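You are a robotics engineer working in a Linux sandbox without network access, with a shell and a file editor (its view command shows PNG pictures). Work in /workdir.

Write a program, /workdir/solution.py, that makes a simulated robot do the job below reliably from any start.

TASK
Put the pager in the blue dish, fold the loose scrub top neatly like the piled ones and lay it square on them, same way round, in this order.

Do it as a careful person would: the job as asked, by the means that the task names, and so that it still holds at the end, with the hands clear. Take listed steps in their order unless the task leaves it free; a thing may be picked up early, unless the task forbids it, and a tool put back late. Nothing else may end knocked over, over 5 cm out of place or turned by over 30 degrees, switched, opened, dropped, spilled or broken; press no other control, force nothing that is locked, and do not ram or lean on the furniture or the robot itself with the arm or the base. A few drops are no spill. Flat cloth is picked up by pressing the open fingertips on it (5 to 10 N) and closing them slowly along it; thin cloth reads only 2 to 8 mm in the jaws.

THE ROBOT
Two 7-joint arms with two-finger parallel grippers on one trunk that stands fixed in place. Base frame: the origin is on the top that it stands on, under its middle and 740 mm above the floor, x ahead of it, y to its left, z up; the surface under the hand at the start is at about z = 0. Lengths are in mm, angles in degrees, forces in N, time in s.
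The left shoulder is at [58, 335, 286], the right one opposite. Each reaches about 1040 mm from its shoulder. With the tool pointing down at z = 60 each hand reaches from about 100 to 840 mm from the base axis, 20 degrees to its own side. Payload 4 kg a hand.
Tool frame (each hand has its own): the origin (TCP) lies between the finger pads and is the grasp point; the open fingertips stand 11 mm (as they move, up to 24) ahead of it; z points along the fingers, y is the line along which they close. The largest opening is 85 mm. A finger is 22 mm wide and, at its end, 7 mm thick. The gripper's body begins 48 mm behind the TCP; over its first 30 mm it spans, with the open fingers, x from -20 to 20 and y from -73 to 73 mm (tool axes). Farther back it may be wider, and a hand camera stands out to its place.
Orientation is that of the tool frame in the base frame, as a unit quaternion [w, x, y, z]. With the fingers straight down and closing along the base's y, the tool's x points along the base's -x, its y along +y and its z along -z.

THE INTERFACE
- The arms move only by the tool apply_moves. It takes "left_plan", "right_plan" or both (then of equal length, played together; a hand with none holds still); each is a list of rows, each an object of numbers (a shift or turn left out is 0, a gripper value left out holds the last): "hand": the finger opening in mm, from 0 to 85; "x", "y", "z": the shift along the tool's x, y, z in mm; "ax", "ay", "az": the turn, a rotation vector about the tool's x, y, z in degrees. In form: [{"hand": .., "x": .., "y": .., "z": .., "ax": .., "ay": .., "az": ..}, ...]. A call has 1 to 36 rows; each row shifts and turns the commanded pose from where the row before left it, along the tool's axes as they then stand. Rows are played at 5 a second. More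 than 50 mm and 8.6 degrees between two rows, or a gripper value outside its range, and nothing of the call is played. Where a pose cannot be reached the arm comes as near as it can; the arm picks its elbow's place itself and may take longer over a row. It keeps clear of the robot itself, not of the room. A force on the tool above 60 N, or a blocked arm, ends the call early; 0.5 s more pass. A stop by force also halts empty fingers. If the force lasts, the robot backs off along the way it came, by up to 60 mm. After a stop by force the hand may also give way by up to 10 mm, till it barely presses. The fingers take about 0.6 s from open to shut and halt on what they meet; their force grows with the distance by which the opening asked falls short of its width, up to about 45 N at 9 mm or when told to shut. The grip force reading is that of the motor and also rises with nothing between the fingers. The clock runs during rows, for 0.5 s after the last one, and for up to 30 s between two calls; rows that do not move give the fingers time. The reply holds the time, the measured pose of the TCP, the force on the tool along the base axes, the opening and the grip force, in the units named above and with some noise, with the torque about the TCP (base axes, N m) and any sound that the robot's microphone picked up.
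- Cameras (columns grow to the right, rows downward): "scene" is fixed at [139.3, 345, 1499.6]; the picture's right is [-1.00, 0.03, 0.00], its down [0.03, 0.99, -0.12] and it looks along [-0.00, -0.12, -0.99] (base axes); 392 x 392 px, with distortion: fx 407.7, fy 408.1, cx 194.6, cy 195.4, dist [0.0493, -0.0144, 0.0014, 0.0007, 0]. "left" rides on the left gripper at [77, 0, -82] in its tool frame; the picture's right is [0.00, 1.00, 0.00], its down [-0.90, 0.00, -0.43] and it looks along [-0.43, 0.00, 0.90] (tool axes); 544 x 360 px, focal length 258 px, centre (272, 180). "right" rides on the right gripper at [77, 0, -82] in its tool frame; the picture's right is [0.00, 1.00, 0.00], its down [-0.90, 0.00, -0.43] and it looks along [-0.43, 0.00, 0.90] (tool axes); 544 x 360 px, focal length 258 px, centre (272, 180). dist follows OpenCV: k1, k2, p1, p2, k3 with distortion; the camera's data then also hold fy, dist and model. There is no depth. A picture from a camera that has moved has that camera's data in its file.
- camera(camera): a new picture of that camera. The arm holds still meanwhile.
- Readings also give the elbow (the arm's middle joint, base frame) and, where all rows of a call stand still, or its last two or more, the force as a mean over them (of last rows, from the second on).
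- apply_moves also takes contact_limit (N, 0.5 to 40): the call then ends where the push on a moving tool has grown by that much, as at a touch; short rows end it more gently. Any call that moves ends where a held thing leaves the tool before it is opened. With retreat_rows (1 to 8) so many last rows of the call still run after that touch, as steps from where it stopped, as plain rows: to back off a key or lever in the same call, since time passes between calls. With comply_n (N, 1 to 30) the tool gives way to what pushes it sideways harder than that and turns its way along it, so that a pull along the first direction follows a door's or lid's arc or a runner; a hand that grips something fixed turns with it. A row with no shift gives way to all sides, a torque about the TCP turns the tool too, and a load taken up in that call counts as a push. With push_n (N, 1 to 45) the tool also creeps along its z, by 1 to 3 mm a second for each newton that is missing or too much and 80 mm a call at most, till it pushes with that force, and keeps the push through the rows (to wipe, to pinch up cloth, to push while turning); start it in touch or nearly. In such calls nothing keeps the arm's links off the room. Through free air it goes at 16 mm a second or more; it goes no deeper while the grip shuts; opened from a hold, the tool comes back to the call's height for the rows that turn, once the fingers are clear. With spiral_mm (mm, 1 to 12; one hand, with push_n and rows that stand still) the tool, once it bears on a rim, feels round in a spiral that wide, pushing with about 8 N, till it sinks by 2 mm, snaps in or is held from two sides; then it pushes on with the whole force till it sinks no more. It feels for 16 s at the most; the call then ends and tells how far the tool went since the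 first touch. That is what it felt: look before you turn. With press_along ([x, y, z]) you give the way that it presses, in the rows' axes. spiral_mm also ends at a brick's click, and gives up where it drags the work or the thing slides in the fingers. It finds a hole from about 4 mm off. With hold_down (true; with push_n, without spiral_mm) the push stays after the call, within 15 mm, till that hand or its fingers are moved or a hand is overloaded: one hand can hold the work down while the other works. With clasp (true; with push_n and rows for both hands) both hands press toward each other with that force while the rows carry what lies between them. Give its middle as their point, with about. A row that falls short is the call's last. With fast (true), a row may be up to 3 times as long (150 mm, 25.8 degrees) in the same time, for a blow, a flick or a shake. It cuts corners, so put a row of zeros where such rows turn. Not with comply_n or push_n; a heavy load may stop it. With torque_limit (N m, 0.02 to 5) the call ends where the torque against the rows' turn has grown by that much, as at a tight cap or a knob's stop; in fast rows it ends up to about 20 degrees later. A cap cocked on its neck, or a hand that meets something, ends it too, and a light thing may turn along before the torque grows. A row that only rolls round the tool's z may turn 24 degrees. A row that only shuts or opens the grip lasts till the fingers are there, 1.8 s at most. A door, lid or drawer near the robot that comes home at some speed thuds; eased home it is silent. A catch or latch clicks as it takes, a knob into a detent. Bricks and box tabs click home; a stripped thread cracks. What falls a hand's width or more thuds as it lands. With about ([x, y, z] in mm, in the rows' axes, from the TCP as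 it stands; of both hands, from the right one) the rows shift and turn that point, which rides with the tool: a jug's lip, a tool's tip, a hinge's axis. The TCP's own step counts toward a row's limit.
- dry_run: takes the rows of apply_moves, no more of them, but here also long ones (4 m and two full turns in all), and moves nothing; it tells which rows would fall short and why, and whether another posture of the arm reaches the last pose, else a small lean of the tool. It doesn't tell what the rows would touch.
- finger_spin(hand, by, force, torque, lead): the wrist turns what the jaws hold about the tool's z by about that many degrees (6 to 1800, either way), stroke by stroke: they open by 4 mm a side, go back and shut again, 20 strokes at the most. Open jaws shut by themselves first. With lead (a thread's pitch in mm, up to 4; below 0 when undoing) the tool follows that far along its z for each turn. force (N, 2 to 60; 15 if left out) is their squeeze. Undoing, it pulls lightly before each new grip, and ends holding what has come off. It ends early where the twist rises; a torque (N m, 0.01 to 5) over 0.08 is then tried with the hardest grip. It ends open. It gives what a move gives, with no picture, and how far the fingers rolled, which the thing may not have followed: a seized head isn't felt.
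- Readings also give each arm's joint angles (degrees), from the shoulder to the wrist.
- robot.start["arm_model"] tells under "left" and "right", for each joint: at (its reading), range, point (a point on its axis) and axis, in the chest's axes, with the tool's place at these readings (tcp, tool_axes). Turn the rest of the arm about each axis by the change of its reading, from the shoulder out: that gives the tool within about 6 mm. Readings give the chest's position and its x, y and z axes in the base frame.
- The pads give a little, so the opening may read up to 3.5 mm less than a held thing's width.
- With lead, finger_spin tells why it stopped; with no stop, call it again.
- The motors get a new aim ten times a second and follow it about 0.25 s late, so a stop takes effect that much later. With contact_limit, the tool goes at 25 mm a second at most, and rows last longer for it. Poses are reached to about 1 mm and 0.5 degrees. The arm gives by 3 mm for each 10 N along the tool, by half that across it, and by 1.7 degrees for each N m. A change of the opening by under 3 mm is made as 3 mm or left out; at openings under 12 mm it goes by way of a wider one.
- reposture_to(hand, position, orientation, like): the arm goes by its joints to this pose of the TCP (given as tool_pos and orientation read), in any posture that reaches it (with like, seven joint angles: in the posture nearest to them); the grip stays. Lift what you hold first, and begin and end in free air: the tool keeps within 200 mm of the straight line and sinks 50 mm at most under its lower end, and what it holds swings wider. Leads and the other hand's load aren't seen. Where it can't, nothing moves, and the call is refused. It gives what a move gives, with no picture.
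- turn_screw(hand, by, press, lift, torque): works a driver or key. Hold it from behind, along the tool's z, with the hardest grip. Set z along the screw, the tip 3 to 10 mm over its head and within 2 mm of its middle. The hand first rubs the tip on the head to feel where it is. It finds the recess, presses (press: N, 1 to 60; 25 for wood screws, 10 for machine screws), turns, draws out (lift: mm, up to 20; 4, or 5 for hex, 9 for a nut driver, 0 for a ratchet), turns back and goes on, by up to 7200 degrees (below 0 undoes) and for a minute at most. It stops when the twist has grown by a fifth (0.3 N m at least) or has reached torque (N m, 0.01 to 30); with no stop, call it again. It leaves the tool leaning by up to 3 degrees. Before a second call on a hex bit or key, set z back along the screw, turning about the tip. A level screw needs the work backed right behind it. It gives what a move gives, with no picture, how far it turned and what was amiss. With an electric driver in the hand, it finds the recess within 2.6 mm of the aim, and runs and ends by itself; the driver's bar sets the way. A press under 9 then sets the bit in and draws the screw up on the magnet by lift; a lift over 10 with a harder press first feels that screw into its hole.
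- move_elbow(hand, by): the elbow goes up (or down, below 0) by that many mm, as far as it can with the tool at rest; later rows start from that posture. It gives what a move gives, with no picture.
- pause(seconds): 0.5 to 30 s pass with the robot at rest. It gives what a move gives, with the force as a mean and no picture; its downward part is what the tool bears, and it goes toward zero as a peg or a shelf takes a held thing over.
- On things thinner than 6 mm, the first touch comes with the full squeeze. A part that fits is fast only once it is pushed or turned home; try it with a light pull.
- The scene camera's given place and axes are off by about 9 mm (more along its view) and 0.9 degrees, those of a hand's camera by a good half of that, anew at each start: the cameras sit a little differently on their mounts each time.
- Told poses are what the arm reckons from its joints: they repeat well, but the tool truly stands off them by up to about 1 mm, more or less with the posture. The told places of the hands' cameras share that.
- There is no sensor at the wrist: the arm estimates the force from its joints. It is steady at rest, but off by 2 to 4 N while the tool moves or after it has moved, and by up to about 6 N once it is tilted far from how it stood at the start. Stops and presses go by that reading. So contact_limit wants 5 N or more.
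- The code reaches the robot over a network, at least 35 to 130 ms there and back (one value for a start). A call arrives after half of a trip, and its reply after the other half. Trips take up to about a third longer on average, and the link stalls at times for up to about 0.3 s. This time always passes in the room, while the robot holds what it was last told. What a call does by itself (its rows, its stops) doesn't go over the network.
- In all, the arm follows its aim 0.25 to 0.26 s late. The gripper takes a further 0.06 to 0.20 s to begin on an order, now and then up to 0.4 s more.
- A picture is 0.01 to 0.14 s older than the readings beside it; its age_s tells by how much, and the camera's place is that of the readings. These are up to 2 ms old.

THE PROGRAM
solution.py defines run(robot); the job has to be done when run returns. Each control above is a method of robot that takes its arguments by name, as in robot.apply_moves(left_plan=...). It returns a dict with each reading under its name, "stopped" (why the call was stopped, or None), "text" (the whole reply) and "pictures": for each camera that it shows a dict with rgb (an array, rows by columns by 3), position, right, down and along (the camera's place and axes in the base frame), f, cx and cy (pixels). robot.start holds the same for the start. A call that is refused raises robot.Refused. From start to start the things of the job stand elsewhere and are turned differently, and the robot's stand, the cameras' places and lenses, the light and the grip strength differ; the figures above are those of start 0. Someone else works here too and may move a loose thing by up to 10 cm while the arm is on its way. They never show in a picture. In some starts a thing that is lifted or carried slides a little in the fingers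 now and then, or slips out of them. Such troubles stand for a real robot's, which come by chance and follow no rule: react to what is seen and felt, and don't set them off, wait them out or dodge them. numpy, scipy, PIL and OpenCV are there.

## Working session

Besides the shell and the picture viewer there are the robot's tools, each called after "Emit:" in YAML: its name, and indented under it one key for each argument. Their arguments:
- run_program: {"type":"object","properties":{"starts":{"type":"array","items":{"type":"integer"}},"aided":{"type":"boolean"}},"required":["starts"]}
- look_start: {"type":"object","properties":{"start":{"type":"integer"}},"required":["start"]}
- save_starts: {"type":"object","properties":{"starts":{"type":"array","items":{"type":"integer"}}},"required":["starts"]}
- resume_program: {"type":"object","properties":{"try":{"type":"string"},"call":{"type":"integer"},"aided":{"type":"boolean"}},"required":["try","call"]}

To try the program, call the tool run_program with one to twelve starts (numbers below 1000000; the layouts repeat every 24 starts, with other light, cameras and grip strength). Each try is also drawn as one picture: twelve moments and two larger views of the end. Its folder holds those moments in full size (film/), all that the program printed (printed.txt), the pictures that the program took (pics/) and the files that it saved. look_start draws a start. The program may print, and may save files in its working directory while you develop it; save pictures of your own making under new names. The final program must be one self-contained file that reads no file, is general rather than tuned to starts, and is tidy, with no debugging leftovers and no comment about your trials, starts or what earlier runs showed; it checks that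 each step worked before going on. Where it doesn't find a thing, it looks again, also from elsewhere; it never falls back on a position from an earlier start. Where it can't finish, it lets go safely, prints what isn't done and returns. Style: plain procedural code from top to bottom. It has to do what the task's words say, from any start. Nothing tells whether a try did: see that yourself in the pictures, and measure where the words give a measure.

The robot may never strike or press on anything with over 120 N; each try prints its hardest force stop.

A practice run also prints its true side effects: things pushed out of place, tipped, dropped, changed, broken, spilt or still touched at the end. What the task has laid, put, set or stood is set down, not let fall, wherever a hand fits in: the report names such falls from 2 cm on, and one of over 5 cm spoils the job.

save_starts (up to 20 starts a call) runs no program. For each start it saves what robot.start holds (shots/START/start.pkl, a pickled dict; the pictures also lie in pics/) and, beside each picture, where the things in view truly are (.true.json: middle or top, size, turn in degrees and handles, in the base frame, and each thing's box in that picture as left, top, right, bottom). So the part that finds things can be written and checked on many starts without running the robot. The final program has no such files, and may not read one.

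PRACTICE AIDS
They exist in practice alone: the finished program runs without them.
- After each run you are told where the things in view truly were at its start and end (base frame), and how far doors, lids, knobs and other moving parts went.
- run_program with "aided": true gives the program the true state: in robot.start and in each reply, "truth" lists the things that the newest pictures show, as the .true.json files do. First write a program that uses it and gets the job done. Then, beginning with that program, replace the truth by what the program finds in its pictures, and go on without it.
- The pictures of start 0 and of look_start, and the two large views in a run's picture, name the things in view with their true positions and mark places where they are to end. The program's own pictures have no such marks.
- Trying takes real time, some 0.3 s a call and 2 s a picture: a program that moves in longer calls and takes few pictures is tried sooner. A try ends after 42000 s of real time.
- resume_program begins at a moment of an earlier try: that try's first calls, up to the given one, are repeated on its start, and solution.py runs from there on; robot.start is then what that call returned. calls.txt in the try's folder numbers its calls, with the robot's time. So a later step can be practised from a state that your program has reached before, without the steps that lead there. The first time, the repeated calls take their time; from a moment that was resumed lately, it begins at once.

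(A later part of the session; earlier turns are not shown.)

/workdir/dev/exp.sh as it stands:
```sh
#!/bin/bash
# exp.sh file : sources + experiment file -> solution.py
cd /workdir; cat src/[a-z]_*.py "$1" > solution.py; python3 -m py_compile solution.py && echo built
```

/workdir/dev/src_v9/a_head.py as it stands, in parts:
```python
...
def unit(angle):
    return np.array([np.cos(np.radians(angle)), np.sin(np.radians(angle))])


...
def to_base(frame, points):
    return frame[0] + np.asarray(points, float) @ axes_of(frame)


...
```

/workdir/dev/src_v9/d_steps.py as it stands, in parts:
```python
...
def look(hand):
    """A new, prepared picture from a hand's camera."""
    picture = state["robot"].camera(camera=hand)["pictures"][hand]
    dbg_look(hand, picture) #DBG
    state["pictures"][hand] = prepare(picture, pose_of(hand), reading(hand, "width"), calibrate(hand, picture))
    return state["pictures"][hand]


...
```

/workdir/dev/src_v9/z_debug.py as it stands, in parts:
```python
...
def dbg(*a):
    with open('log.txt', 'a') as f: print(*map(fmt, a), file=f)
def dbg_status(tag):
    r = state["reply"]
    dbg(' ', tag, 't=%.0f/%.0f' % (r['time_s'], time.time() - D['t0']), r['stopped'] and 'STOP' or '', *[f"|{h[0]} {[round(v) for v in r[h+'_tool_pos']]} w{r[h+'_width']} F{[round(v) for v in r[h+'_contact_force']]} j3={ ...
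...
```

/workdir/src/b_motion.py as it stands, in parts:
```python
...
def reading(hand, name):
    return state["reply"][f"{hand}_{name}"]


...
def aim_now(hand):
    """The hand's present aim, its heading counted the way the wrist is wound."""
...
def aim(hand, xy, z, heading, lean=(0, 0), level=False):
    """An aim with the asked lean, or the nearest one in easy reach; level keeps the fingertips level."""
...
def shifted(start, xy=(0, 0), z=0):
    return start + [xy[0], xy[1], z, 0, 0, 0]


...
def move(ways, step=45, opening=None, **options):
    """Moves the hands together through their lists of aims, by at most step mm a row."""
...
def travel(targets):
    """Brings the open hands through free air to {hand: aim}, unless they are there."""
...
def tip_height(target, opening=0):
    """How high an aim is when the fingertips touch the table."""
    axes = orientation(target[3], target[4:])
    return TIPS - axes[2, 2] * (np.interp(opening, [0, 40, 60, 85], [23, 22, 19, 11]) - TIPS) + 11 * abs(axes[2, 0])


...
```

```bash
cd /workdir; sed -n 325,356p src/d_steps.py; cat dev/pk.py; cat dev/fin.py; cat dev/fin6.sh; cat dev/sheet.py
```

```text
        far -= 5
    dbg('near', near, 'far', far) #DBG
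    way = [(238, 630), (near + 120, 600), (near, far - near + 35), (far - 300, 340), (far, 40)]
    left = [(278, 425, 330, 45), (258, 545, 500, 70)] + [(x, 605, z, 70) for x, z in way]
    right = [(238, 85, 250, 130), (248, 50, 500, 100)] + [(min(x, far - 5), 25, z, 90) for x, z in way]
    carry({"left": [(lane(x, y), z, facing(turn)) for x, y, z, turn in left],
           "right": [(lane(x, y), z, facing(turn + flip)) for x, y, z, turn in right]})
    release(facing(0), [(5, 0, 0), (7, 15, 0)], opening=40)
    state["body"] = (lane(far - 212, 665), facing(90))


def look_at_top(right, left, find_hem):
    """Looks at both ends of the top as it lies in the lane.

    Gives the picture of the neck, the neck's frame and what find_hem() sees in the body's frame.
    """
    body, heading = state["body"], facing(90 * state["side"])
    spots = {hand: (to_base(body, (x, -30)), 280, heading) for hand, x in zip(HANDS, (-60, HEM + 60))}
    hover(spots)

    def find_neck(pictures):
        neck = find_outline(pictures, "cloth", neck_outline(right, left), body, 4)
        return neck and (pictures, neck)

    pictures, neck = seek("left", "the collar", spots["left"], find_neck)
    state["body"] = (neck[0], facing(90))
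    dbg('neck', neck[0], round(neck[1] - facing(90), 1)) #DBG
    return pictures, neck, seek("right", "the hem", spots["right"], find_hem)


def table_width(frame, point):
    """How far the table reaches from a point of a frame, straight across the lane."""
import sys; runs=sys.argv[1:]; sys.argv=['x']
exec(open('/workdir/dev/restate.py').read())
ims=[]
for run in runs:
    P=rebuild(run); os.chdir('/tmp')
    L=[q for q in P if q[1]=='left']; pic=L[-2][2]
    s=state['side']; guess=(room(-275,238),state['room'][1]+36) if s>0 else (room(-160,215),state['room'][1]+176)
    packet,length=find_packet([pic],guess)
    R=[q for q in P if q[1]=='right']
    sh=find_shoulders([L[-1][2],R[-2][2]],packet)
    piles=[find_pile([q[2]],state['pile'][0],420,47) for q in R[-4:-2]]
    print(run,'length %.0f'%length,'shoulders',sh.ravel(),'piles',[(p[0].round(),round(p[1],1)) for p in piles])
    X,Y=np.meshgrid(np.arange(60,-400,-1.),np.arange(185,-185,-1.),indexing='ij'); cells=to_base(packet,np.stack([X,Y],-1))
    px=project(pic,np.concatenate([cells,np.full(X.shape+(1,),12.)],-1)).astype('f4')
    im=cv2.remap(pic['rgb'],px[...,0],px[...,1],cv2.INTER_CUBIC).astype('f4'); im=np.clip(im*140/np.median(pic['rgb'][...,1][pic['cloth']>.5]),0,255).astype('u1')[...,::-1].copy()
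    cv2.putText(im,run,(4,14),0,.5,(0,0,255),1); ims.append(im)
cv2.imwrite('/workdir/dev/t.png',np.hstack(ims))
"""fin.py RUN:x,y,yaw .. -> dev/t.png: last picture of a final-build run in the TRUE frame of the pile's top piece.
The camera's error is taken out with the picture of the bare pile from the same viewpoint."""
exec(open('/workdir/dev/off.py').read())
ims=[]
for arg in sys.argv[1:]:
    run,t=arg.split(':'); x,y,yaw=map(float,t.split(','))
    F=sorted(glob.glob(f'/workdir/runs/{run}/pics/*_right.png')); R=[raw(f) for f in F]
    E=[e for e in (mount_error(p,tool_of(p),85.2) for p in R[1:5]) if e is not None]; e=np.median(E,0)
    prep=lambda p: prepare(p,tool_of(p),85.2,e)
    last=R[-1]; d=[norm(p['position']-last['position'])+300*norm(p['right']-last['right']) for p in R[:-1]]
    near=[i for i in range(len(d)) if d[i]<40]
    true=(np.array([x,y]),yaw+90)
    seen=None
    for i in near[::-1]:
        seen=find_pile([prep(R[i])],true[0],420,49)
        if seen is not None: break
    off=to_local(true,seen[0]); 
    if abs(wrap(seen[1]-true[1]))>90: true=(true[0],true[1]+180); off=-off
    frame=(to_base(seen,(-2.5,0)),true[1])          # box middle of the outline
    p=prep(last); z=float(os.environ.get('Z',68)); res=1.0
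    X,Y=np.meshgrid(np.arange(230,-230,-res),np.arange(185,-185,-res),indexing='ij')
    cells=to_base(frame,np.stack([X,Y],-1))
    px=project(p,np.concatenate([cells,np.full(X.shape+(1,),z)],-1)).astype('f4')
    im=cv2.remap(p['rgb'],px[...,0],px[...,1],cv2.INTER_CUBIC).astype('f4'); im=np.clip(im*140/np.median(p['rgb'][...,1][p['cloth']>.5]),0,255).astype('u1')[...,::-1].copy()
    def box(pic,z):
        b=to_local(frame,patches([pic],'cloth',frame[0],400,z,1.0)[0]['border'])
        side=lambda s,a,c:np.median(b[(s*b[:,1]>100)&(b[:,0]>a)&(b[:,0]<c),1])
        return f"x {b[:,0].min():.0f}..{b[:,0].max():.0f} y {b[:,1].min():.0f}..{b[:,1].max():.0f} | fold {np.median(b[(b[:,0]<-140)&(abs(b[:,1])<110),0]):.0f} left {side(1,-160,-100):.0f}/{side(1,60,120):.0f} right {side(-1,-160,-100):.0f}/{side(-1,60,120):.0f} | L {np.ptp(b[:,0]):.0f} W {np.ptp(b[:,1]):.0f}"
    print(run,'seen-true',off,'%.1f'%wrap(seen[1]-true[1])); print('   pile',box(prep(R[i]),49)); print('   end ',box(p,z))
    pts=np.array([[(185-b)/res,(230-a-2.5)/res] for a,b in PILE_OUTLINE]).astype('i4'); cv2.polylines(im,[pts],False,(0,0,255),1)
    cv2.putText(im,run,(4,14),0,.5,(0,255,255),1); ims.append(im)
cv2.imwrite('/workdir/dev/t.png',cv2.resize(np.hstack(ims),None,fx=1.4 if len(ims)<3 else 1,fy=1.4 if len(ims)<3 else 1,interpolation=cv2.INTER_CUBIC))
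#!/bin/bash
cd /workdir; python3 dev/fin.py $1 $2 $3 | grep -v '   pile'; cp dev/t.png dev/t1.png; python3 dev/fin.py $4 $5 $6 | grep -v '   pile'; python3 -c "
import cv2,numpy as np
cv2.imwrite('dev/t.png',np.vstack([cv2.imread('dev/t1.png'),cv2.imread('dev/t.png')]))"
"""sheet.py cols RUN:NN .. : looks/peeks by number -> dev/t.png"""
import sys,glob,pickle,cv2,numpy as np
cols=int(sys.argv[1]); ims=[]
for a in sys.argv[2:]:
    run,ns=a.split(':')
    for n in ns.split(','):
        f=glob.glob(f'/workdir/runs/{run}/????{int(n):02d}_*')[0]
        im=cv2.imread(f) if f.endswith('png') else pickle.load(open(f,'rb'))[0]['rgb'][:,:,::-1].copy()
        cv2.putText(im,run[-3:]+' '+f.split('/')[-1],(4,16),0,.5,(0,255,255),1); ims.append(im)
while len(ims)%cols: ims.append(ims[0]*0)
W=np.vstack([np.hstack(ims[i:i+cols]) for i in range(0,len(ims),cols)])
if cols>2: W=cv2.resize(W,None,fx=.8,fy=.8,interpolation=cv2.INTER_AREA)
cv2.imwrite('/workdir/dev/t.png',W)
```

```bash
cd /workdir; cp dev/x_349f.py dev/x_349g.py; echo "STOP = 99" >> dev/x_349g.py; dev/exp.sh dev/x_349g.py
```

```text
built
```

Emit:
resume_program:
  try: "110_start349"
  call: 67
  aided: true

```text
start 349: the program ran to its end; ended at 246 s after 44 calls; force stops 0; side effects: none; picture: runs/117_start349/film.png
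truly, at the start (base frame, mm): pager middle [205.0, -91.0, 10.0], turned 65.0 degrees; dish top [360.0, 613.0, 4.0], turned 66.0 degrees; teal scrub top middle [327.0, 241.0, 7.0], its own corners (two of the hem, then the upper outer ends) [[579.0, 374.0, 2.0], [370.0, -76.0, 2.0], [387.0, -66.0, 5.0], [279.0, 303.0, 9.0]], the middle of its top edge [513.0, 298.0, 6.0], 49% lying open; blue dish middle [360.0, 613.0, 13.0], turned 66.0 degrees; folded teal scrub top middle [367.0, -321.0, 49.0], turned 87.0 degrees; folded teal scrub top middle [357.0, -313.0, 29.0], turned 88.0 degrees; folded teal scrub top middle [351.0, -316.0, 9.0], turned 86.0 degrees
truly, at the end (base frame, mm): pager middle [361.0, 612.0, 14.0], turned -114.0 degrees; dish top [361.0, 613.0, 4.0], turned 66.0 degrees; teal scrub top middle [391.0, -326.0, 72.0], its own corners (two of the hem, then the upper outer ends) [[263.0, -417.0, 69.0], [254.0, -247.0, 60.0], [341.0, -357.0, 72.0], [284.0, -435.0, 77.0]], the middle of its top edge [219.0, -305.0, 60.0], 29% lying open; folded teal scrub top middle [367.0, -321.0, 49.0], turned 87.0 degrees; folded teal scrub top middle [357.0, -313.0, 29.0], turned 88.0 degrees; folded teal scrub top middle [351.0, -316.0, 9.0], turned 86.0 degrees
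The pager is in the dish and the folded top lies on the pile.
```

```bash
cd /workdir; cat runs/117_start349/log.txt | cut -c1-230; ls runs/117_start349
```

```text
== 6 x calls 0 t=160/2
bites {left: (2.944 -131.1), right: (-2.944 131.1)} ([ 296.  -103.5] 89.66)
  resumed t=160/2  |l [426, 5, 282] w4.8 F[-2, -1, -1] j3=-35 |r [167, 8, 287] w3.6 F[2, -2, 2] j3=30
   TRUE H- (368 -10 277) H+ (254 7 283) T+ (346 163 5) T- (408 183 18) neck (286 275 2) top 288
  outline cloth moved [-7.  9.] 0.8 share 0.59
mid-arc [289.3 271.6] ([-110.   140.5] [-110.  -149.5]) axis 89.66 90.63
  carried t=163/56  |l [422, 185, 37] w3.1 F[-3, -1, 2] j3=-56 |r [166, 183, 42] w3.6 F[2, 1, 2] j3=22
aims ([422.8 168.8  45.1   0.6   1.  -52.5] [162.5 172.3  45.7   0.6 -11.7 -32.2]) ((297 654.9 409) (120.1 70.1 402.9))
   TRUE H- (384 202 15) H+ (227 216 30) T+ (346 164 5) T- (407 185 12) neck (286 275 2) top 48
packet ([293.7 107.6] 90.63) to [331.3  74.1]
   untwist left [303. 168. 230.   1.   0.   0.] (-24.3 10.5 -65.2 117 11.4 58.9 -47.2)
   -> (1.6 5.4 -34.2 117.4 3.6 58.3 -38.2)
  mount left [-8.1  2.7 11.3  0.3]
== 7 x calls 11 t=174/108
turn 23
  slid t=182/180  |l [411, 107, 23] w60.7 F[-2, 0, 4] j3=-26 |r [212, 24, 24] w60.5 F[1, 0, 3] j3=23
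   untwist left [386. 100. 230. -55.   0.   0.] (-7.8 30.5 -64.2 99.8 29.5 68.7 -9.3)
   -> (19.8 18.3 -20.2 100.8 7.2 62.2 13.1)
   TRUE H- (456 62 12) H+ (390 201 26) T+ (403 76 5) T- (454 33 12) neck (463 186 2) top 49
  mount left [-6.2  3.2 11.6  0.9]
== 8 laying it on the pile calls 18 t=189/205
   untwist right [ 364. -317.  440.  -92.   -0.   -6.] (74.9 -3.8 63.1 84.5 9 98.6 -102.5)
   -> (24.5 -0.9 15.4 83.3 6.4 98.7 -100.1)
  mount right [  9.4  -1.3 -13.2  -0.7]
  packet L 380 W 286 286 [[   3.5  143.5]
 [   3.5 -143.5]]
packet ([466.7 181. ] 33.74) length 361.6 near [[   2.5  148.5]
 [  -4.5 -141.5]]
inside 33.23
  pinch t=217/348  |l [322, 210, 34] w7.9 F[2, 0, 9] j3=-10 |r [436, 42, 33] w7.7 F[5, 2, 7] j3=25
   TRUE H- (432 41 28) H+ (325 171 55) T+ (398 74 4) T- (442 26 13) neck (394 154 41) top 68
   CORNERS ((75 -122 10) (74 160 14) (-163 168 12) (-188 -115 26)) neck (97 29) H ((63 -84) (50 83)) 0.24
  carried t=221/450  |l [203, 132, 420] w7.2 F[0, -2, -1] j3=-11 |r [320, -38, 420] w7.2 F[1, 1, 0] j3=31
  carried t=224/517  |l [374, -39, 455] w7.2 F[-1, -1, -2] j3=-10 |r [429, -239, 454] w7.2 F[1, 2, 2] j3=46
  carried t=228/612  |l [521, -218, 269] w6.7 F[-1, -1, 0] j3=-11 |r [511, -428, 268] w7.2 F[0, 1, 2] j3=53
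  carried t=231/671  |l [306, -211, 106] w7.2 F[0, -2, -1] j3=-11 |r [294, -416, 107] w7.2 F[5, 0, 3] j3=50
== 9 checking that it lies square calls 38 t=236/750
   TRUE H- (263 -417 69) H+ (254 -247 60) T+ (341 -357 72) T- (284 -435 77) neck (219 -305 60) top 96
   CORNERS ((-164 -145 76) (160 -127 75) (139 132 63) (-186 139 71)) neck (147 -9) H ((99 100) (114 -69)) 0.29
  mount right [  9.   -1.  -12.9  -0.6]
lettering [15.9 -5.6] 7.163 overhang [6.6 6.9]
calls.txt
film
film.png
log.txt
look00_6_l.pkl
look01_6_r.pkl
look04_6_l.pkl
look05_7_l.pkl
look06_8_r.pkl
look07_8_r.pkl
look08_8_l.pkl
look09_8_l.pkl
look10_8_r.pkl
look13_9_r.pkl
look14_91_r.pkl
look15_91_r.pkl
peek02_6_l.png
peek03_6_r.png
peek11_8_l.png
peek12_8_r.png
pics
printed.txt
solution.py
state6.pk
state7.pk
state8.pk
state9.pk
```

```bash
cd /workdir; python3 dev/sheet.py 3 117_start349:4,5,8,13,14,15
```

```text
(no output)
```

View /workdir/dev/t.png

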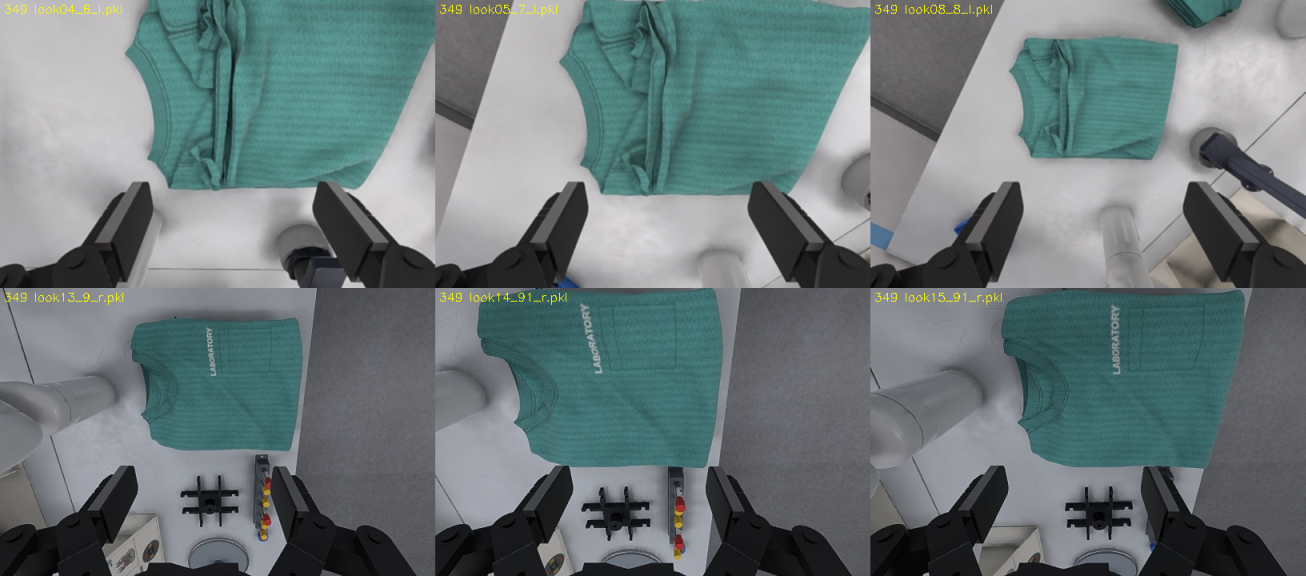

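```bash
cd /workdir; cat dev/mock.py | head -80; cat dev/hmap.py | head -40
```

```text
exec(open('/workdir/dev/off.py').read())
os.makedirs('/tmp/mock',exist_ok=True); os.chdir('/tmp/mock')
B=len(sys.argv)>1 and sys.argv[1]=='B'
W=(np.array([230,-540.]) if B else np.zeros(2),44.6 if B else 0)
def w(p): return to_base(W,p)
def wf(p,a): return (w(p),W[1]+a)
SC=dict(pile=wf((370,-320),184),dish=wf((390,640),150),pager=wf((170,-70),83),top=wf((513,298),0))
if B:
    L=int(sys.argv[2]); T=truth(L); p=T.get('folded teal scrub top49'); d=T.get('blue dish') or {3:dict(centre=[124,208],yaw=150),16:dict(centre=[76,154],yaw=146),19:dict(centre=[46,163],yaw=144)}[L]
    W=(456*unit(44.8)-598*unit(44.8),44.8)
    SC=dict(pile=(np.array(p['centre'][:2]),p['yaw']+90),dish=(np.array(d['centre'][:2]),d['yaw']+90),pager=(np.array([440,-450.]),20),top=(np.array(T['teal scrub top']['neck'][:2]),44.8))
exec(os.environ.get('SC',''))
class Mock:
    class Refused(Exception): pass
    def __init__(s):
        s.p={'left':np.array([442,624,279.]),'right':np.array([375,23,295.])}; s.R={h:orientation(180,(0,0)) for h in HANDS}
        s.w={h:85.2 for h in HANDS}; s.t=0; s.rel={'left':140,'right':133}; s.start=dict(s.reply(None),pictures={}); s.held=None
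    def reply(s,stop):
        r={'time_s':s.t,'stopped':stop,'text':''}
        for h in HANDS:
            q=Rotation.from_matrix(s.R[h]).as_quat(); r.update({h+'_tool_pos':list(s.p[h]),h+'_orientation':[q[3],*q[:3]],h+'_width':s.w[h],h+'_contact_force':[0,0,0],h+'_joint angles':[0]*6+[s.rel[h]*(-1 if h=='left' else 1)]})
        return r
    def apply_moves(s,contact_limit=None,push_n=None,**plans):
        stop=None; assert len({len(v) for v in plans.values()})==1
        for k,rows in plans.items():
            h=k[:-5]; assert 1<=len(rows)<=36; worst=0; ml=0; mr=0
            for r in rows:
                d=np.array([r['x'],r['y'],r['z']]); a=np.array([r['ax'],r['ay'],r['az']]); assert norm(d)<=50 and norm(a)<=8.6
                s.p[h]=s.p[h]+s.R[h]@d; s.R[h]=s.R[h]@Rotation.from_rotvec(a,degrees=True).as_matrix()
                if 'hand' in r:
                    assert 0<=r['hand']<=85; s.w[h]=max(r['hand'],4)
                    if r['hand']==37: s.w[h]=45; s.held=h
                    elif s.held==h: s.held=None; SC['pager']=(s.p[h][:2].copy(),azimuth(s.R[h][:,0]))
                ln=np.degrees(np.arccos(np.clip(-s.R[h][2,2],-1,1)))*unit(azimuth(s.R[h][:,2])); hd=-azimuth(orientation(0,ln).T@s.R[h][:,0])
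                s.rel[h]+=wrap(hd-outward(h,s.p[h])-s.rel[h]); worst=max(worst,strain(h,s.p[h],ln[None])[0]); ml=max(ml,norm(ln)); mr=max(mr,abs(s.rel[h]))
                if contact_limit and D['step']==2 and s.p[h][2]<72: stop='contact'; break
            if worst>2500 or ml>25 or mr>160: print('      !',h,s.p[h].round(),'strain',round(worst**.5),'lean',round(ml),ln.round(),'rel',round(mr))
        s.t+=len(rows)*.2+.5; return s.reply(stop)
    def reposture_to(s,hand,position,orientation,like):
        w,x,y,z=orientation; s.p[hand]=np.array(position); s.R[hand]=Rotation.from_quat([x,y,z,w]).as_matrix(); return s.reply(None)
    def camera(s,camera):
        h=camera; A=s.R[h]@TC; pic=dict(position=s.p[h]+s.R[h]@[77,0,-82.],right=A[:,0],down=A[:,1],along=A[:,2],f=258.,cx=272.,cy=180.)
        v,u=np.mgrid[:360,:544]; ray=A[:,2]+((u-272)/258)[...,None]*A[:,0]+((v-180)/258)[...,None]*A[:,1]
        def at(z): return pic['position'][:2]+ray[...,:2]*((z-pic['position'][2])/np.minimum(ray[...,2],-1e-3))[...,None]
        im=np.full((360,544,3),190,'u1'); im[to_local(W,at(0))[...,0]>598]=90
        def poly(fr,pts,z,c):
            m=np.zeros((1600,1600),'u1'); cv2.fillPoly(m,[np.round(np.array(pts)+800).astype('i4')],1)
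            L=(to_local(fr,at(z))+800).astype('f4'); im[cv2.remap(m,L[...,0],L[...,1],cv2.INTER_NEAREST)>0]=c
        teal=(70,150,140); st=D['step']; b=state.get('body'); text=lambda fr,c,z:poly((to_base(fr,c),fr[1]),rectangle((12,100)),z,(240,240,240))
        if st<=3:
            poly(SC['top'],neck_outline(-364,120)+[(-300,200),(-380,-260),(-281,-290)],4,teal); text(SC['top'],LETTERING,6)
            if s.w['left']<10: poly((to_base(SC['top'],(-140,-380)),SC['top'][1]+65),[(0,0),(400,0),(0,220)],2,teal)
        if st==4: poly(b,neck_outline(-190,220)+[(-660,220),(-660,-200)],4,teal)
        if st==5: poly(b,neck_outline(-310,135)+[(-660,135),(-660,-250),(-263,-250),(-280,-310)],4,teal)
        if st==6:
            if s.w['left']<10: b=(to_base((room(-382,230),state['room'][1]+8),(660,0)),state['room'][1]+8) if B else (to_base(b,(-268,6)),b[1])
            poly(b,neck_outline(-141,141)+[(-660,136),(-660,-136)],6,teal)
        if st==8: poly((to_base(state['packet'],(165,0)),state['packet'][1]),neck_outline(-141,141)+[(-352,138),(-352,-138)],12,teal)
        poly(SC['dish'],rectangle(DISH_SIZE),20,(20,60,170)); poly(SC['pile'],PILE_OUTLINE,50,teal); text(SC['pile'],(-16,-72),60)
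        if not s.held:
            poly(SC['pager'],rectangle(PAGER_SIZE),20,(30,30,30)); poly((to_base(SC['pager'],(0,7)),SC['pager'][1]),rectangle((60,20)),20,(175,195,150))
        pic['rgb']=im; return {'pictures':{h:pic}}
run(Mock())
"""height.py RUN.. -> dev/h.png : stereo height map (mm above the pile) from the last two step-9 looks"""
exec(open('/workdir/dev/off.py').read())
ims=[]
for run,tag in [(r,t) for r in sys.argv[1:] for t in sorted({f.split('_')[-2] for f in glob.glob(f'/workdir/runs/{r}/look*_[89][0-9]_r.pkl')})]:
    st=pickle.load(open(f'/workdir/runs/{run}/state9.pk','rb')); pile=st['pile']; z0=st['pile height']
    P=[lookpic(f) for f in sorted(glob.glob(f'/workdir/runs/{run}/look*_{tag}_r.pkl'))[-2:]]
    X,Y=np.meshgrid(np.arange(230,-230,-1.),np.arange(185,-185,-1.),indexing='ij'); cells=to_base(pile,np.stack([X,Y],-1))
    zs=np.arange(-12,70,1.5); S=[]; G=[]
    for z in zs:
        I=[]
        for p in P:
            px=project(p,np.concatenate([cells,np.full(X.shape+(1,),float(z+z0))],-1)).astype('f4')
            g=cv2.remap(np.log(p['rgb'].astype('f4').mean(2)+10),px[...,0],px[...,1],cv2.INTER_CUBIC); I.append(g-cv2.GaussianBlur(g,(0,0),5))
        G.append(cv2.remap(P[1]['rgb'],px[...,0],px[...,1],cv2.INTER_CUBIC))
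        b=lambda a: cv2.GaussianBlur(a,(0,0),7)
        S.append(cv2.GaussianBlur(b(I[0]*I[1])/np.sqrt(b(I[0]**2)*b(I[1]**2)+1e-9),(0,0),2))
    S=np.array(S); k=S.argmax(0); H=zs[k]; ok=S.max(0)>.35
    ortho=np.take_along_axis(np.array(G),k[None,...,None],0)[0]
    inner=(abs(Y)<125)&(X>-165)&(X<130)&ok
    print(run,tag,'height pct 5/50/95/99',np.percentile(H[inner],[5,50,95,99]),'std %.1f'%H[inner].std())
    im=cv2.applyColorMap(np.clip(H*255/50,0,255).astype('u1'),cv2.COLORMAP_JET); im[~ok]=0
    pts=np.array([[185-y,230-x] for x,y in PILE_OUTLINE]).astype('i4'); cv2.polylines(im,[pts],False,(255,255,255),1)
    for h in range(0,51,10): cv2.putText(im,str(h),(4+h*5,452),0,.5,[int(c) for c in cv2.applyColorMap(np.array([[h*255//50]],'u1'),cv2.COLORMAP_JET)[0,0]],2)
    o=np.clip(ortho*140./np.median(P[1]['rgb'][...,1][P[1]['cloth']>.5]),0,255).astype('u1')[...,::-1].copy(); p=P[1]; px=project(p,np.concatenate([cells,np.full(X.shape+(1,),float(z0+16))],-1)).astype('f4'); flat=np.clip(cv2.remap(p['rgb'],px[...,0],px[...,1],cv2.INTER_CUBIC)*140./np.median(p['rgb'][...,1][p['cloth']>.5]),0,255).astype('u1')[...,::-1].copy(); cv2.polylines(flat,[pts],False,(0,0,255),1); cv2.putText(flat,run+' '+tag,(4,14),0,.5,(0,255,255),1); ims.append(np.vstack([flat,im]))
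cv2.imwrite('/workdir/dev/t.png',np.hstack(ims))
```

```bash
cd /workdir; cat src/c_vision.py
```

```text
# ---------------------------------------------------------------- pictures

def project(picture, points):
    """Pixels of base points; those behind the camera fall outside the picture."""
    ray = points - picture["position"]
    depth = np.maximum(ray @ picture["along"], 1e-3)
    return np.stack([picture["cx"] + picture["f"] * (ray @ picture["right"]) / depth,
                     picture["cy"] + picture["f"] * (ray @ picture["down"]) / depth], -1)


def sample(pictures, name, xy, z):
    """The named map's values at places at height z, each from the nearest camera that shows it; else nan."""
    points = np.concatenate([xy, np.full(xy.shape[:-1] + (1,), float(z))], -1)
    values, nearest = np.full(xy.shape[:-1], np.nan, np.float32), np.inf
    for picture in pictures:
        pixels = np.clip(project(picture, points), -10, 5000).astype(np.float32)
        seen = cv2.remap(picture[name], pixels[..., 0], pixels[..., 1], cv2.INTER_LINEAR, borderValue=np.nan)
        distance = np.where(np.isnan(seen), np.inf, np.linalg.norm(points - picture["position"], axis=-1))
        values, nearest = np.where(distance < nearest, seen, values), np.minimum(distance, nearest)
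    return values


def finger_edges(side, opening):
    """Points on four edges of an open fingertip, in the tool frame, clockwise for the right one."""
    inner, outer, tip = side * opening / 2, side * (opening / 2 + 7.3), 11.0
    edges = [((11, outer, tip - 11), (11, outer, tip - 2)),
             ((11, outer - side, tip), (11, inner + 1.5 * side, tip)),
             ((9, inner, tip), (-8, inner, tip)),
             ((-10.5, inner, tip - 3), (-10.5, inner, tip - 22))]
    return np.array([np.linspace(a, b, 8) for a, b in edges])


def corrected(picture, error):
    """The picture with its camera shifted along its own axes and rolled."""
    right, down, along = picture["right"], picture["down"], picture["along"]
    return dict(picture, position=picture["position"] + error[0] * right + error[1] * down + error[2] * along,
                right=right + error[3] * down, down=down - error[3] * right)


def mount_error(picture, pose, opening):
    """The correction that puts the open fingertips where the picture has them; None if unclear."""
    light = np.log(cv2.GaussianBlur(picture["rgb"].astype(np.float32).mean(2), (0, 0), 0.8) + 10)
    error = np.zeros(4)
    for search in (np.arange(-36, 36.1, 1.0), np.arange(-4, 4.1, 0.2)):
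        shifts = np.stack(np.meshgrid(search, search), -1).reshape(-1, 2)
        camera, rows, found = corrected(picture, error), [], []
        for side in (-1, 1):
            points = pose[0] + finger_edges(side, opening) @ pose[1].T
            pixels = project(camera, points)
            along = pixels[:, -1:] - pixels[:, :1]
            across = 1.5 * side * along[..., ::-1] * [-1, 1] / np.linalg.norm(along, axis=2, keepdims=True)
            contrast = 0
            for sign in (1, -1):
                at = ((pixels + sign * across).reshape(-1, 2) + shifts[:, None]).astype(np.float32)
                contrast = contrast + sign * cv2.remap(light, at[..., 0], at[..., 1], cv2.INTER_LINEAR)
            score = np.sqrt(np.maximum(contrast.reshape(-1, 4, 8).mean(2), 0)).mean(1)
            if score.max() < 0.45:
                return None
            u, v = (pixels[2, 0] - [picture["cx"], picture["cy"]]) / picture["f"]
            depth = (points[2, 0] - camera["position"]) @ camera["along"]
            rows += [[-1 / depth, 0, u / depth, v], [0, -1 / depth, v / depth, -u]]
            found += list(shifts[score.argmax()] / picture["f"])
        error = error + np.linalg.solve(rows, found)
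    return error if abs(np.degrees(error[3])) < 1.4 else None


def prepare(picture, pose, opening, error):
    """The picture with its camera corrected, and maps of what it shows (nan where the fingers are)."""
    picture = corrected(picture, error)
    rgb = cv2.GaussianBlur(picture["rgb"].astype(np.float32), (0, 0), 0.7) + 2
    plain = rgb[rgb.max(2) < 1.3 * rgb.min(2)]
    if len(plain) > 2000:
        light = plain.mean(1)
        white = np.median(plain[light >= np.percentile(light, 70)], 0)
    else:
        white = np.full(3, 2 * np.median(rgb))
    rgb = rgb / white
    red, green, blue = rgb[..., 0], rgb[..., 1], rgb[..., 2]
    cloth = np.minimum(((green - red) / (green + red) - 0.12) * 8, (1.17 - blue / green) * 5)
    cloth = np.where(rgb.max(2) < 0.09, -1, cloth)
    dish = np.minimum(blue / red - 1.9, (blue / green - 1.45) * 2)
    lime = np.where(green > red, np.clip((green - blue) / (green + blue) * 10 - 0.3, 0, 1), 0) * (cloth < 0)
    tips = project(picture, pose[0] + np.array([[13, -opening / 2, 26 - opening / 6],
                                                [-11, -opening / 2, 26 - opening / 6],
                                                [-11, opening / 2, 26 - opening / 6]]) @ pose[1].T)
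    rows, columns = np.mgrid[:rgb.shape[0], :rgb.shape[1]]
    aside = abs(columns - tips[1:, 0].mean()) - (tips[2, 0] - tips[1, 0]) / 2
    below = rows - tips[0, 1] + 1
    hidden = (below > 0) & (aside > -6) & ((aside < 38 + 1.3 * below) | (below > 80)) | (below > 115)
    maps = {"cloth": np.clip(cloth, -1, 1), "dish": np.clip(dish, -1, 1), "light": rgb.mean(2), "lime": lime}
    for name, image in maps.items():
        picture[name] = np.where(hidden, np.nan, image).astype(np.float32)
    return picture


def plan_view(pictures, name, middle, reach, z, step):
    """A map of the named kind on the plane at height z, and the place of each of its cells."""
    span = np.arange(-reach, reach, step)
    cells = np.asarray(middle) + np.stack(np.meshgrid(span, span, indexing="ij"), -1)
    return sample(pictures, name, cells, z), cells


def patches(pictures, name, middle, reach, z, step=2.0, close=6.0):
    """Connected patches of the named kind, holes filled, largest first."""
    values, cells = plan_view(pictures, name, middle, reach, z, step)
    kernel = np.ones((2 * round(close / step / 2) + 1,) * 2, np.uint8)
    mask = cv2.morphologyEx((values > 0).astype(np.uint8), cv2.MORPH_CLOSE, kernel)
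    unseen, found = cv2.dilate(np.isnan(values).astype(np.uint8), np.ones((5, 5), np.uint8)), []
    for contour in cv2.findContours(mask, cv2.RETR_EXTERNAL, cv2.CHAIN_APPROX_NONE)[0]:
        area = cv2.contourArea(contour) * step ** 2
        if area > 500:
            border = cells[contour[:, 0, 1], contour[:, 0, 0]]
            centre, size, angle = cv2.minAreaRect(border.astype(np.float32))
            found.append({"frame": (np.array(centre), angle if size[0] > size[1] else angle + 90),
                          "size": np.array([max(size), min(size)]) + step, "area": area, "border": border,
                          "whole": unseen[contour[:, 0, 1], contour[:, 0, 0]].mean() < 0.12})
    return sorted(found, key=lambda patch: -patch["area"])


def stations(lines, spacing=6.0):
    """Points along counter-clockwise outlines, with their outward normals."""
    points, normals = [], []
    for line in lines:
        for a, b in zip(np.array(line[:-1], float), np.array(line[1:], float)):
            count = max(1, round(norm(b - a) / spacing))
            points += [a + (b - a) * (k + 0.5) / count for k in range(count)]
            normals += [unit(azimuth(b - a) - 90)] * count
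    return np.array(points), np.array(normals)


def edge_gaps(pictures, name, points, normals, z, reach):
    """How far along each normal the nearest outer edge lies, and which points are in view."""
    steps = np.arange(-reach - 4, reach + 4.1, 1.0)
    values = sample(pictures, name, points[:, None] + steps[:, None] * normals[:, None], z)
    leaves = (values[:, :-7] > 0) & (values[:, 3:-4] > 0) & (values[:, 4:-3] <= 0) & (values[:, 7:] <= 0)
    at = steps[3:-4] + 0.5
    nearest = np.where(leaves, abs(at), np.inf).argmin(1)
    return np.where(leaves.any(1), at[nearest], np.nan), np.isfinite(values[:, len(steps) // 2])


def align(pictures, name, lines, frame, z, reach=40, slack=4.0):
    """Moves a frame till its outlines lie on the picture's edges. Also gives the share that does."""
    local, local_normals = stations(lines)
    for scale in np.geomspace(reach, slack, 8):
        points, normals = to_base(frame, local), local_normals @ axes_of(frame)
        gaps, _ = edge_gaps(pictures, name, points, normals, z, min(reach, round(2 * scale)))
        pivot, seen = points.mean(0), np.isfinite(gaps)
        arms = points - pivot
        rows = np.column_stack([normals, (arms[:, 0] * normals[:, 1] - arms[:, 1] * normals[:, 0]) / 100])[seen]
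        weighted = rows / (1 + (gaps[seen, None] / scale * 2) ** 2)
        move = np.linalg.solve(weighted.T @ rows + 0.3 * np.eye(3), weighted.T @ gaps[seen])
        turn = np.degrees(move[2] / 100)
        frame = (to_base((pivot + move[:2], turn), frame[0] - pivot), frame[1] + turn)
    gaps, in_view = edge_gaps(pictures, name, to_base(frame, local), local_normals @ axes_of(frame), z, reach)
    return frame, (abs(gaps) < slack).sum() / max(in_view.sum(), 0.4 * len(local))


def edge_point(pictures, frame, point, facing, length=50, z=8, reach=45):
    """The cloth's edge near a point of a frame, facing that way, in the frame; None if unseen."""
    points = point + np.arange(-length / 2, length / 2 + 1, 4.0)[:, None] * unit(facing + 90)
    normals = np.tile(unit(facing + frame[1]), (len(points), 1))
    gaps, _ = edge_gaps(pictures, "cloth", to_base(frame, points), normals, z, reach)
    return point + np.nanmedian(gaps) * unit(facing) if np.isfinite(gaps).mean() > 0.4 else None


def outline_shift(before, after, xy, guess, edge):
    """How far the cloth's outline round a place has moved between two sets of pictures; None if it is gone.

    At a plain edge, which runs in the direction given, the guess counts for more than at a corner.
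    """
    masks = []
    for pictures, reach in ((before, 90), (after, 180)):
        values, cells = plan_view(pictures, "cloth", xy, reach, 5, 2.0)
        masks.append(np.float32(np.sign(np.nan_to_num(values)) * (off_pile(cells) > 25)))
    shifts = cells[45:-44, 45:-44] - xy
    window = np.exp(-(shifts[:-1, :-1] ** 2).sum(2) / (45 if edge is None else 24) ** 2)
    old, new = np.float32((2 * masks[0] + abs(masks[0])) * window), masks[1]
    match = cv2.matchTemplate(new, old, cv2.TM_CCORR) / (cv2.matchTemplate(abs(new), abs(old), cv2.TM_CCORR) + 1)
    doubt = (shifts - guess) / 250 if edge is None else to_local((guess, edge), shifts) / (10, 70)
    best = np.argmax(match - (doubt ** 2).sum(2))
    dbg('  shift', shifts.reshape(-1, 2)[best], 'guess', guess, 'match', round(float(match.flat[best]), 2)) #DBG
    return shifts.reshape(-1, 2)[best] if match.flat[best] > 0.5 else None


def lettering(pictures, middle, reach, z):
    """Middle and direction of the white lettering on the cloth, or None."""
    values, cells = plan_view(pictures, "cloth", middle, reach, z, 1.5)
    light, _ = plan_view(pictures, "light", middle, reach, z, 1.5)
    cloth = (values > 0).astype(np.uint8)
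    if not cloth.any():
        return None
    inside = cv2.erode(cv2.morphologyEx(cloth, cv2.MORPH_CLOSE, np.ones((21, 21), np.uint8)), np.ones((7, 7), np.uint8))
    letters = ((inside > 0) & (values < 0.6) & (light > 1.22 * np.median(light[cloth > 0]))).astype(np.uint8)
    count, labels = cv2.connectedComponents(cv2.dilate(letters, np.ones((7, 7), np.uint8)))
    best = None
    for label in range(1, count):
        points = cells[(labels == label) & (letters > 0)]
        if len(points) > 60:
            spread, directions = np.linalg.eigh(np.cov(points.T))
            if 18 < np.sqrt(spread[1]) < 40 and np.sqrt(spread[0]) < 9 and (best is None or len(points) > best[0]):
                best = len(points), points.mean(0), azimuth(directions[:, 1])
    return best and best[1:]


# ---------------------------------------------------------------- finding the things

def find_table_edge(pictures):
    """The table's far edge as a frame whose x points off the table, or None."""
    points, slopes = [], []
    for picture in pictures:
        light, cells = plan_view([picture], "light", (450, 0), 800, 0, 4.0)
        things = np.fmax(*[sample([picture], name, cells, 0) for name in ("cloth", "dish")]) > 0
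        slope = np.stack(np.gradient(np.log(light + 0.1)), -1)
        keep = (np.linalg.norm(slope, axis=2) > 0.02) & (cv2.dilate(things.astype(np.uint8), np.ones((9, 9))) == 0)
        points.append(cells[keep])
        slopes.append(np.clip(slope[keep], -0.2, 0.2))
    points, slopes = np.concatenate(points), np.concatenate(slopes)
    best, bell = (0, 0, 0), np.exp(-(np.arange(-6, 7) / 3) ** 2)
    for angles in (np.arange(-80, 80.1, 1.0), np.arange(-1, 1.01, 0.2)):
        for angle in best[1] + angles:
            drops = np.histogram(points @ unit(angle), np.arange(199, 1000, 2), weights=-slopes @ unit(angle))[0]
            drops = np.convolve(drops, bell, "same")
            best = max(best, (drops.max(), angle, 200 + 2 * drops.argmax()))
    return (best[2] * unit(best[1]), best[1]) if best[0] > 12 else None


def find_pager(pictures, middle, reach, z=PAGER_HEIGHT):
    """The pager's frame, by matching a drawing of its face, or None."""
    best, angles = (0, np.asarray(middle), 0), np.arange(0, 360, 15.0)
    for step in (2.0, 1.0):
        span = np.arange(-46, 46.1, step)
        grid = np.stack(np.meshgrid(span, span, indexing="ij"), -1)
        light, cells = plan_view(pictures, "light", best[1], reach + 46, z, step)
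        lime = np.nan_to_num(sample(pictures, "lime", cells, z))
        coloured = np.fmax(*[sample(pictures, name, cells, z) for name in ("cloth", "dish")]) > 0
        light = np.where(coloured | np.isnan(light), 0.7, np.minimum(light, 0.9)).astype(np.float32)
        half, best = len(span) // 2, (0, *best[1:])
        for angle in best[2] + angles:
            x, y = np.moveaxis(to_local((0, angle), grid), -1, 0)
            display = (abs(x) < 30) & (abs(y - 7) < 10)
            keys = (abs(x) < 26) & (abs(wrap(x, 19)) < 6) & (abs(y + 13) < 4)
            body = (abs(x) < PAGER_SIZE[0] / 2) & (abs(y) < PAGER_SIZE[1] / 2) & ~display & ~keys
            score = 0
            for seen, drawn in ((light, ~body), (lime, display)):
                drawn = cv2.GaussianBlur(drawn.astype(np.float32), (0, 0), 2 / step)
                spread = np.sqrt(abs(cv2.blur(seen ** 2, x.shape) - cv2.blur(seen, x.shape) ** 2)) + 0.02
                match = cv2.filter2D(seen, -1, (drawn - drawn.mean()) / drawn.std() / drawn.size) / spread
                score = score + match[half:-half, half:-half] / 2
            row, column = np.unravel_index(score.argmax(), score.shape)
            if score[row, column] > best[0]:
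                best = score[row, column], cells[row + half, column + half], angle
        reach, angles = 8, np.arange(-12, 12.1, 1.5)
    state['score']=best[0] #DBG
    return best[1:] if best[0] > 0.48 else None


def find_dish(pictures, middle, reach):
    """The blue dish's frame, or None."""
    for picture in pictures:
        for patch in patches([picture], "dish", middle, reach, DISH_HEIGHT / 2):
            if patch["whole"] and np.all(abs(patch["size"] - 8 - DISH_SIZE) < 22):
                return patch["frame"]
    return None


def find_pile(pictures, middle, reach, z):
    """The frame of the pile's top piece, x toward its collar, or None."""
    for picture in pictures:
        for patch in patches([picture], "cloth", middle, reach, z, 4.0):
            if patch["whole"] and np.all(abs(patch["size"] - PILE_SIZE) < 50):
                centre, angle = patch["frame"]
                fits = [align([picture], "cloth", [PILE_OUTLINE], (centre, angle + turn), z, 24) for turn in (0, 180)]
                frame, share = max(fits, key=lambda fit: fit[1])
                if share > 0.45:
                    return frame
    return None


def find_outline(pictures, name, outline, guess, z, reach=40):
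    """The frame near a guessed one in which an outline lies on the picture's edges, or None."""
    frame, share = align(pictures, name, [outline], guess, z, reach)
    dbg('  outline', name, 'moved', to_local(guess, frame[0]), round(frame[1] - guess[1], 1), 'share', round(share, 2)) #DBG
    return frame if share > 0.55 else None


def find_loose_top(pictures, middle, reach):
    """The loose top's frame, from its lettering and the shoulder on that side, or None."""
    for picture in pictures:
        for patch in patches([picture], "cloth", middle, reach, 6, 4.0):
            found = patch["size"][0] > 450 and lettering([picture], patch["frame"][0], 220, 8)
            for turn in (-90, 90) if found else ():
                guess = (to_base((found[0], found[1] + turn), np.negative(LETTERING)), found[1] + turn)
                frame, share = align([picture], "cloth", [neck_outline(-340, -60)], guess, 4, 30)
                if share > 0.7:
                    return frame
    return None


def find_hem_corner(pictures, top):
    """The hem's corner that lay under the flat sleeve, as a frame with the cloth between its axes."""
    near = to_base(top, (-145, -375))
    borders = [patch["border"] for patch in patches(pictures, "cloth", near, 160, 2) if patch["area"] > 3000]
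    borders = [border for border in borders if np.median(to_local(state["room"], border)[:, 1]) > 0]
    if not borders:
        return None
    tip = borders[0][np.argmax(borders[0] @ unit(top[1] - 70))]
    return find_outline(pictures, "cloth", [(0, 90), (0, 0), (90, 0)], (tip, top[1] + 65), 2, 25)


def find_strip_end(pictures, body, half_widths):
    """The hem's two corners, near the robot and far from it, in the body's frame; None if unseen."""
    corners = []
    for side, half in zip((1, -1), half_widths):
        edge = edge_point(pictures, body, (HEM + 60, side * half), side * 90, reach=90)
        if edge is None:
            return None
        hem = edge_point(pictures, body, (HEM, edge[1] - side * 25), 180, 30)
        corners.append(np.array([HEM if hem is None else hem[0], edge[1]]))
    return corners


def find_shoulders(pictures, packet):
    """The folded top's shoulder edges and its sides beside them, left and right; None if unseen."""
    sides = [edge_point(pictures, packet, (-35, side * SHOULDER_WIDTH / 2), side * 90, 24, 10, 35) for side in (1, -1)]
    ends = [edge_point(pictures, packet, (0, side * 108), 0, 16, 3, 30) for side in (1, -1)]
    if any(edge is None for edge in sides + ends):
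        return None
    return np.array([[end[0], side[1]] for end, side in zip(ends, sides)])


def find_packet(pictures, guess):
    """The folded top's frame (origin between its shoulders) and its length from there; None if unseen."""
    for patch in patches(pictures, "cloth", guess[0], 300, 12, 1.5):
        if patch["whole"] and np.all(abs(patch["size"] - PILE_SIZE) < 70):
            frame = (patch["frame"][0], guess[1] + wrap(patch["frame"][1] - guess[1], 180))
            edges = [edge_point(pictures, frame, (x, side * patch["size"][1] / 2), side * 90, 60, 12)
                     for x in (-120, 90) for side in (1, -1)]
            if all(edge is not None for edge in edges):
                back, front = to_base(frame, (edges[0] + edges[1]) / 2), to_base(frame, (edges[2] + edges[3]) / 2)
                frame = (front, azimuth(front - back))
                outline = to_local(frame, patch["border"])[:, 0]
                shoulders = find_shoulders(pictures, (to_base(frame, (outline.max() - 22, 0)), frame[1]))
                dbg('  packet L', round(outline.max() - np.percentile(outline, 8)), 'W', round(edges[0][1] - edges[1][1]), round(edges[2][1] - edges[3][1]), shoulders) #DBG
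                if shoulders is not None:
                    front = outline.max() - 22 + shoulders[:, 0].mean()
                    return (to_base(frame, (front, 0)), frame[1]), front - np.percentile(outline, 8)
    return None
```

View /workdir/runs/117_start349/film.png

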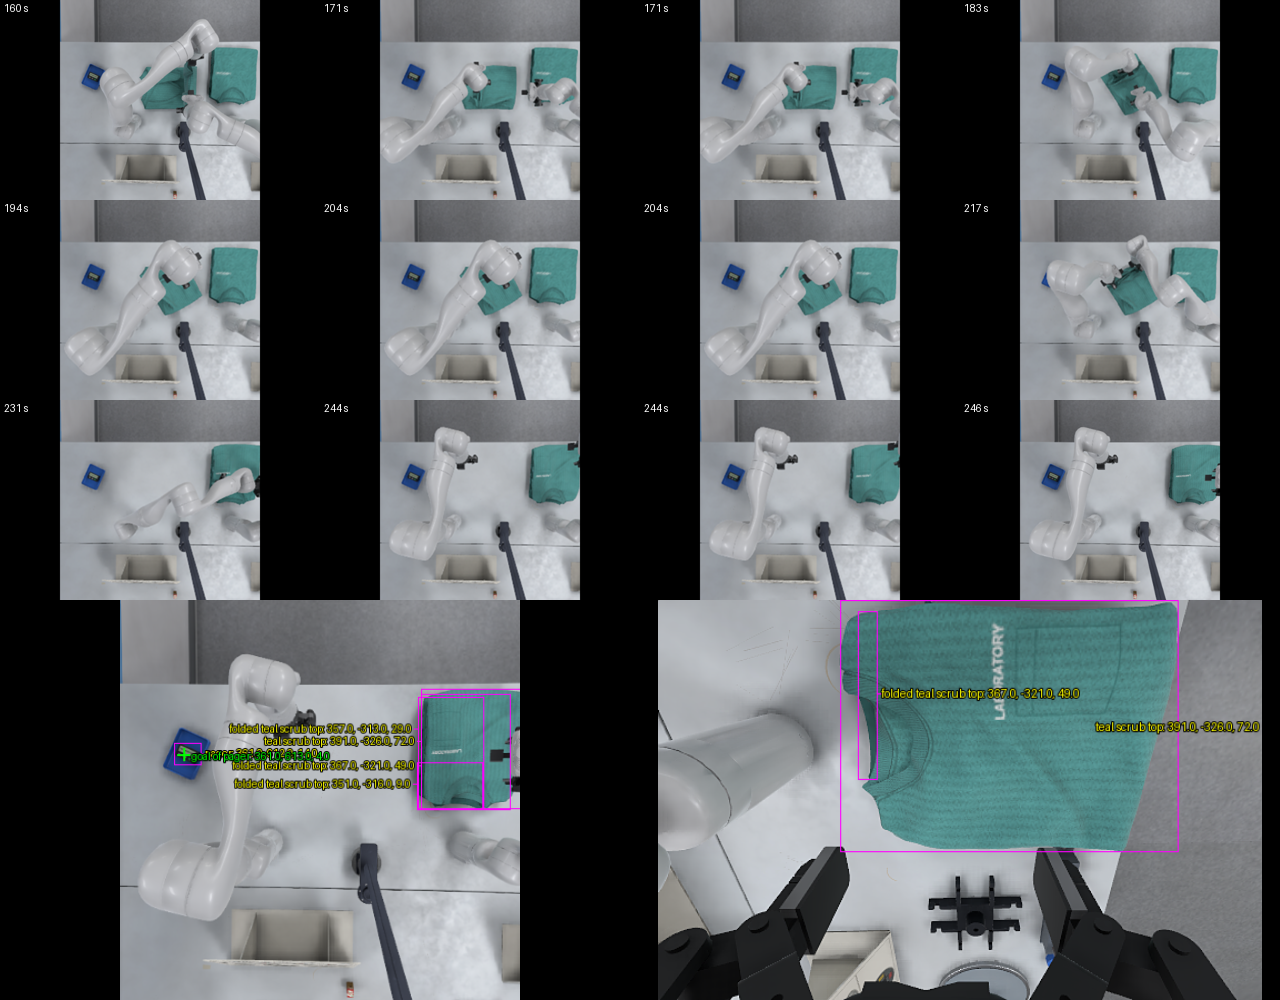

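```bash
cd /workdir; cp dev/x_349f.py dev/x_349h.py; cat >> dev/x_349h.py <<'EOF'
x_lay0 = x_lay
def x_lay(chest):
    x_lay0(chest)
    def at(x, z):
        target = aim("left", to_base(chest, (x, 0)), z + 20, chest[1] + 180, -45 * unit(chest[1]), level=True)
        return shifted(target, z=tip_height(target, 85) - 20)
    travel({"left": at(-55, 90), "right": aim("right", to_base(chest, (-250, 0)), 150, chest[1] - 45)})
    dbg_status('before rake'); dbg(aim_now('left'), reading('left', 'joint angles')); look("left")
    move({"left": [at(-55, 22), at(-10, 18), at(70, 18), at(80, 90)]}, 15)
    dbg_status('raked')
EOF
dev/exp.sh dev/x_349h.py
```

```text
built
```

Emit:
resume_program:
  try: "110_start349"
  call: 67
  aided: true

```text
start 349: the program ran to its end; ended at 192 s after 15 calls; force stops 0; side effects: none; picture: runs/118_start349/film.png
truly, at the start (base frame, mm): pager middle [205.0, -91.0, 10.0], turned 65.0 degrees; dish top [360.0, 613.0, 4.0], turned 66.0 degrees; teal scrub top middle [327.0, 241.0, 7.0], its own corners (two of the hem, then the upper outer ends) [[579.0, 374.0, 2.0], [370.0, -76.0, 2.0], [387.0, -66.0, 5.0], [279.0, 303.0, 9.0]], the middle of its top edge [513.0, 298.0, 6.0], 49% lying open; blue dish middle [360.0, 613.0, 13.0], turned 66.0 degrees; folded teal scrub top middle [367.0, -321.0, 49.0], turned 87.0 degrees; folded teal scrub top middle [357.0, -313.0, 29.0], turned 88.0 degrees; folded teal scrub top middle [351.0, -316.0, 9.0], turned 86.0 degrees
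truly, at the end (base frame, mm): pager middle [361.0, 612.0, 14.0], turned -114.0 degrees; dish top [361.0, 613.0, 4.0], turned 66.0 degrees; teal scrub top middle [300.0, 85.0, 11.0], its own corners (two of the hem, then the upper outer ends) [[386.0, 202.0, 13.0], [239.0, 223.0, 23.0], [346.0, 164.0, 5.0], [408.0, 185.0, 11.0]], the middle of its top edge [286.0, 275.0, 2.0], 31% lying open; folded teal scrub top middle [367.0, -321.0, 49.0], turned 87.0 degrees; folded teal scrub top middle [357.0, -313.0, 29.0], turned 88.0 degrees; folded teal scrub top middle [351.0, -316.0, 9.0], turned 86.0 degrees
The pager is in the dish and the folded top lies on the pile.
```

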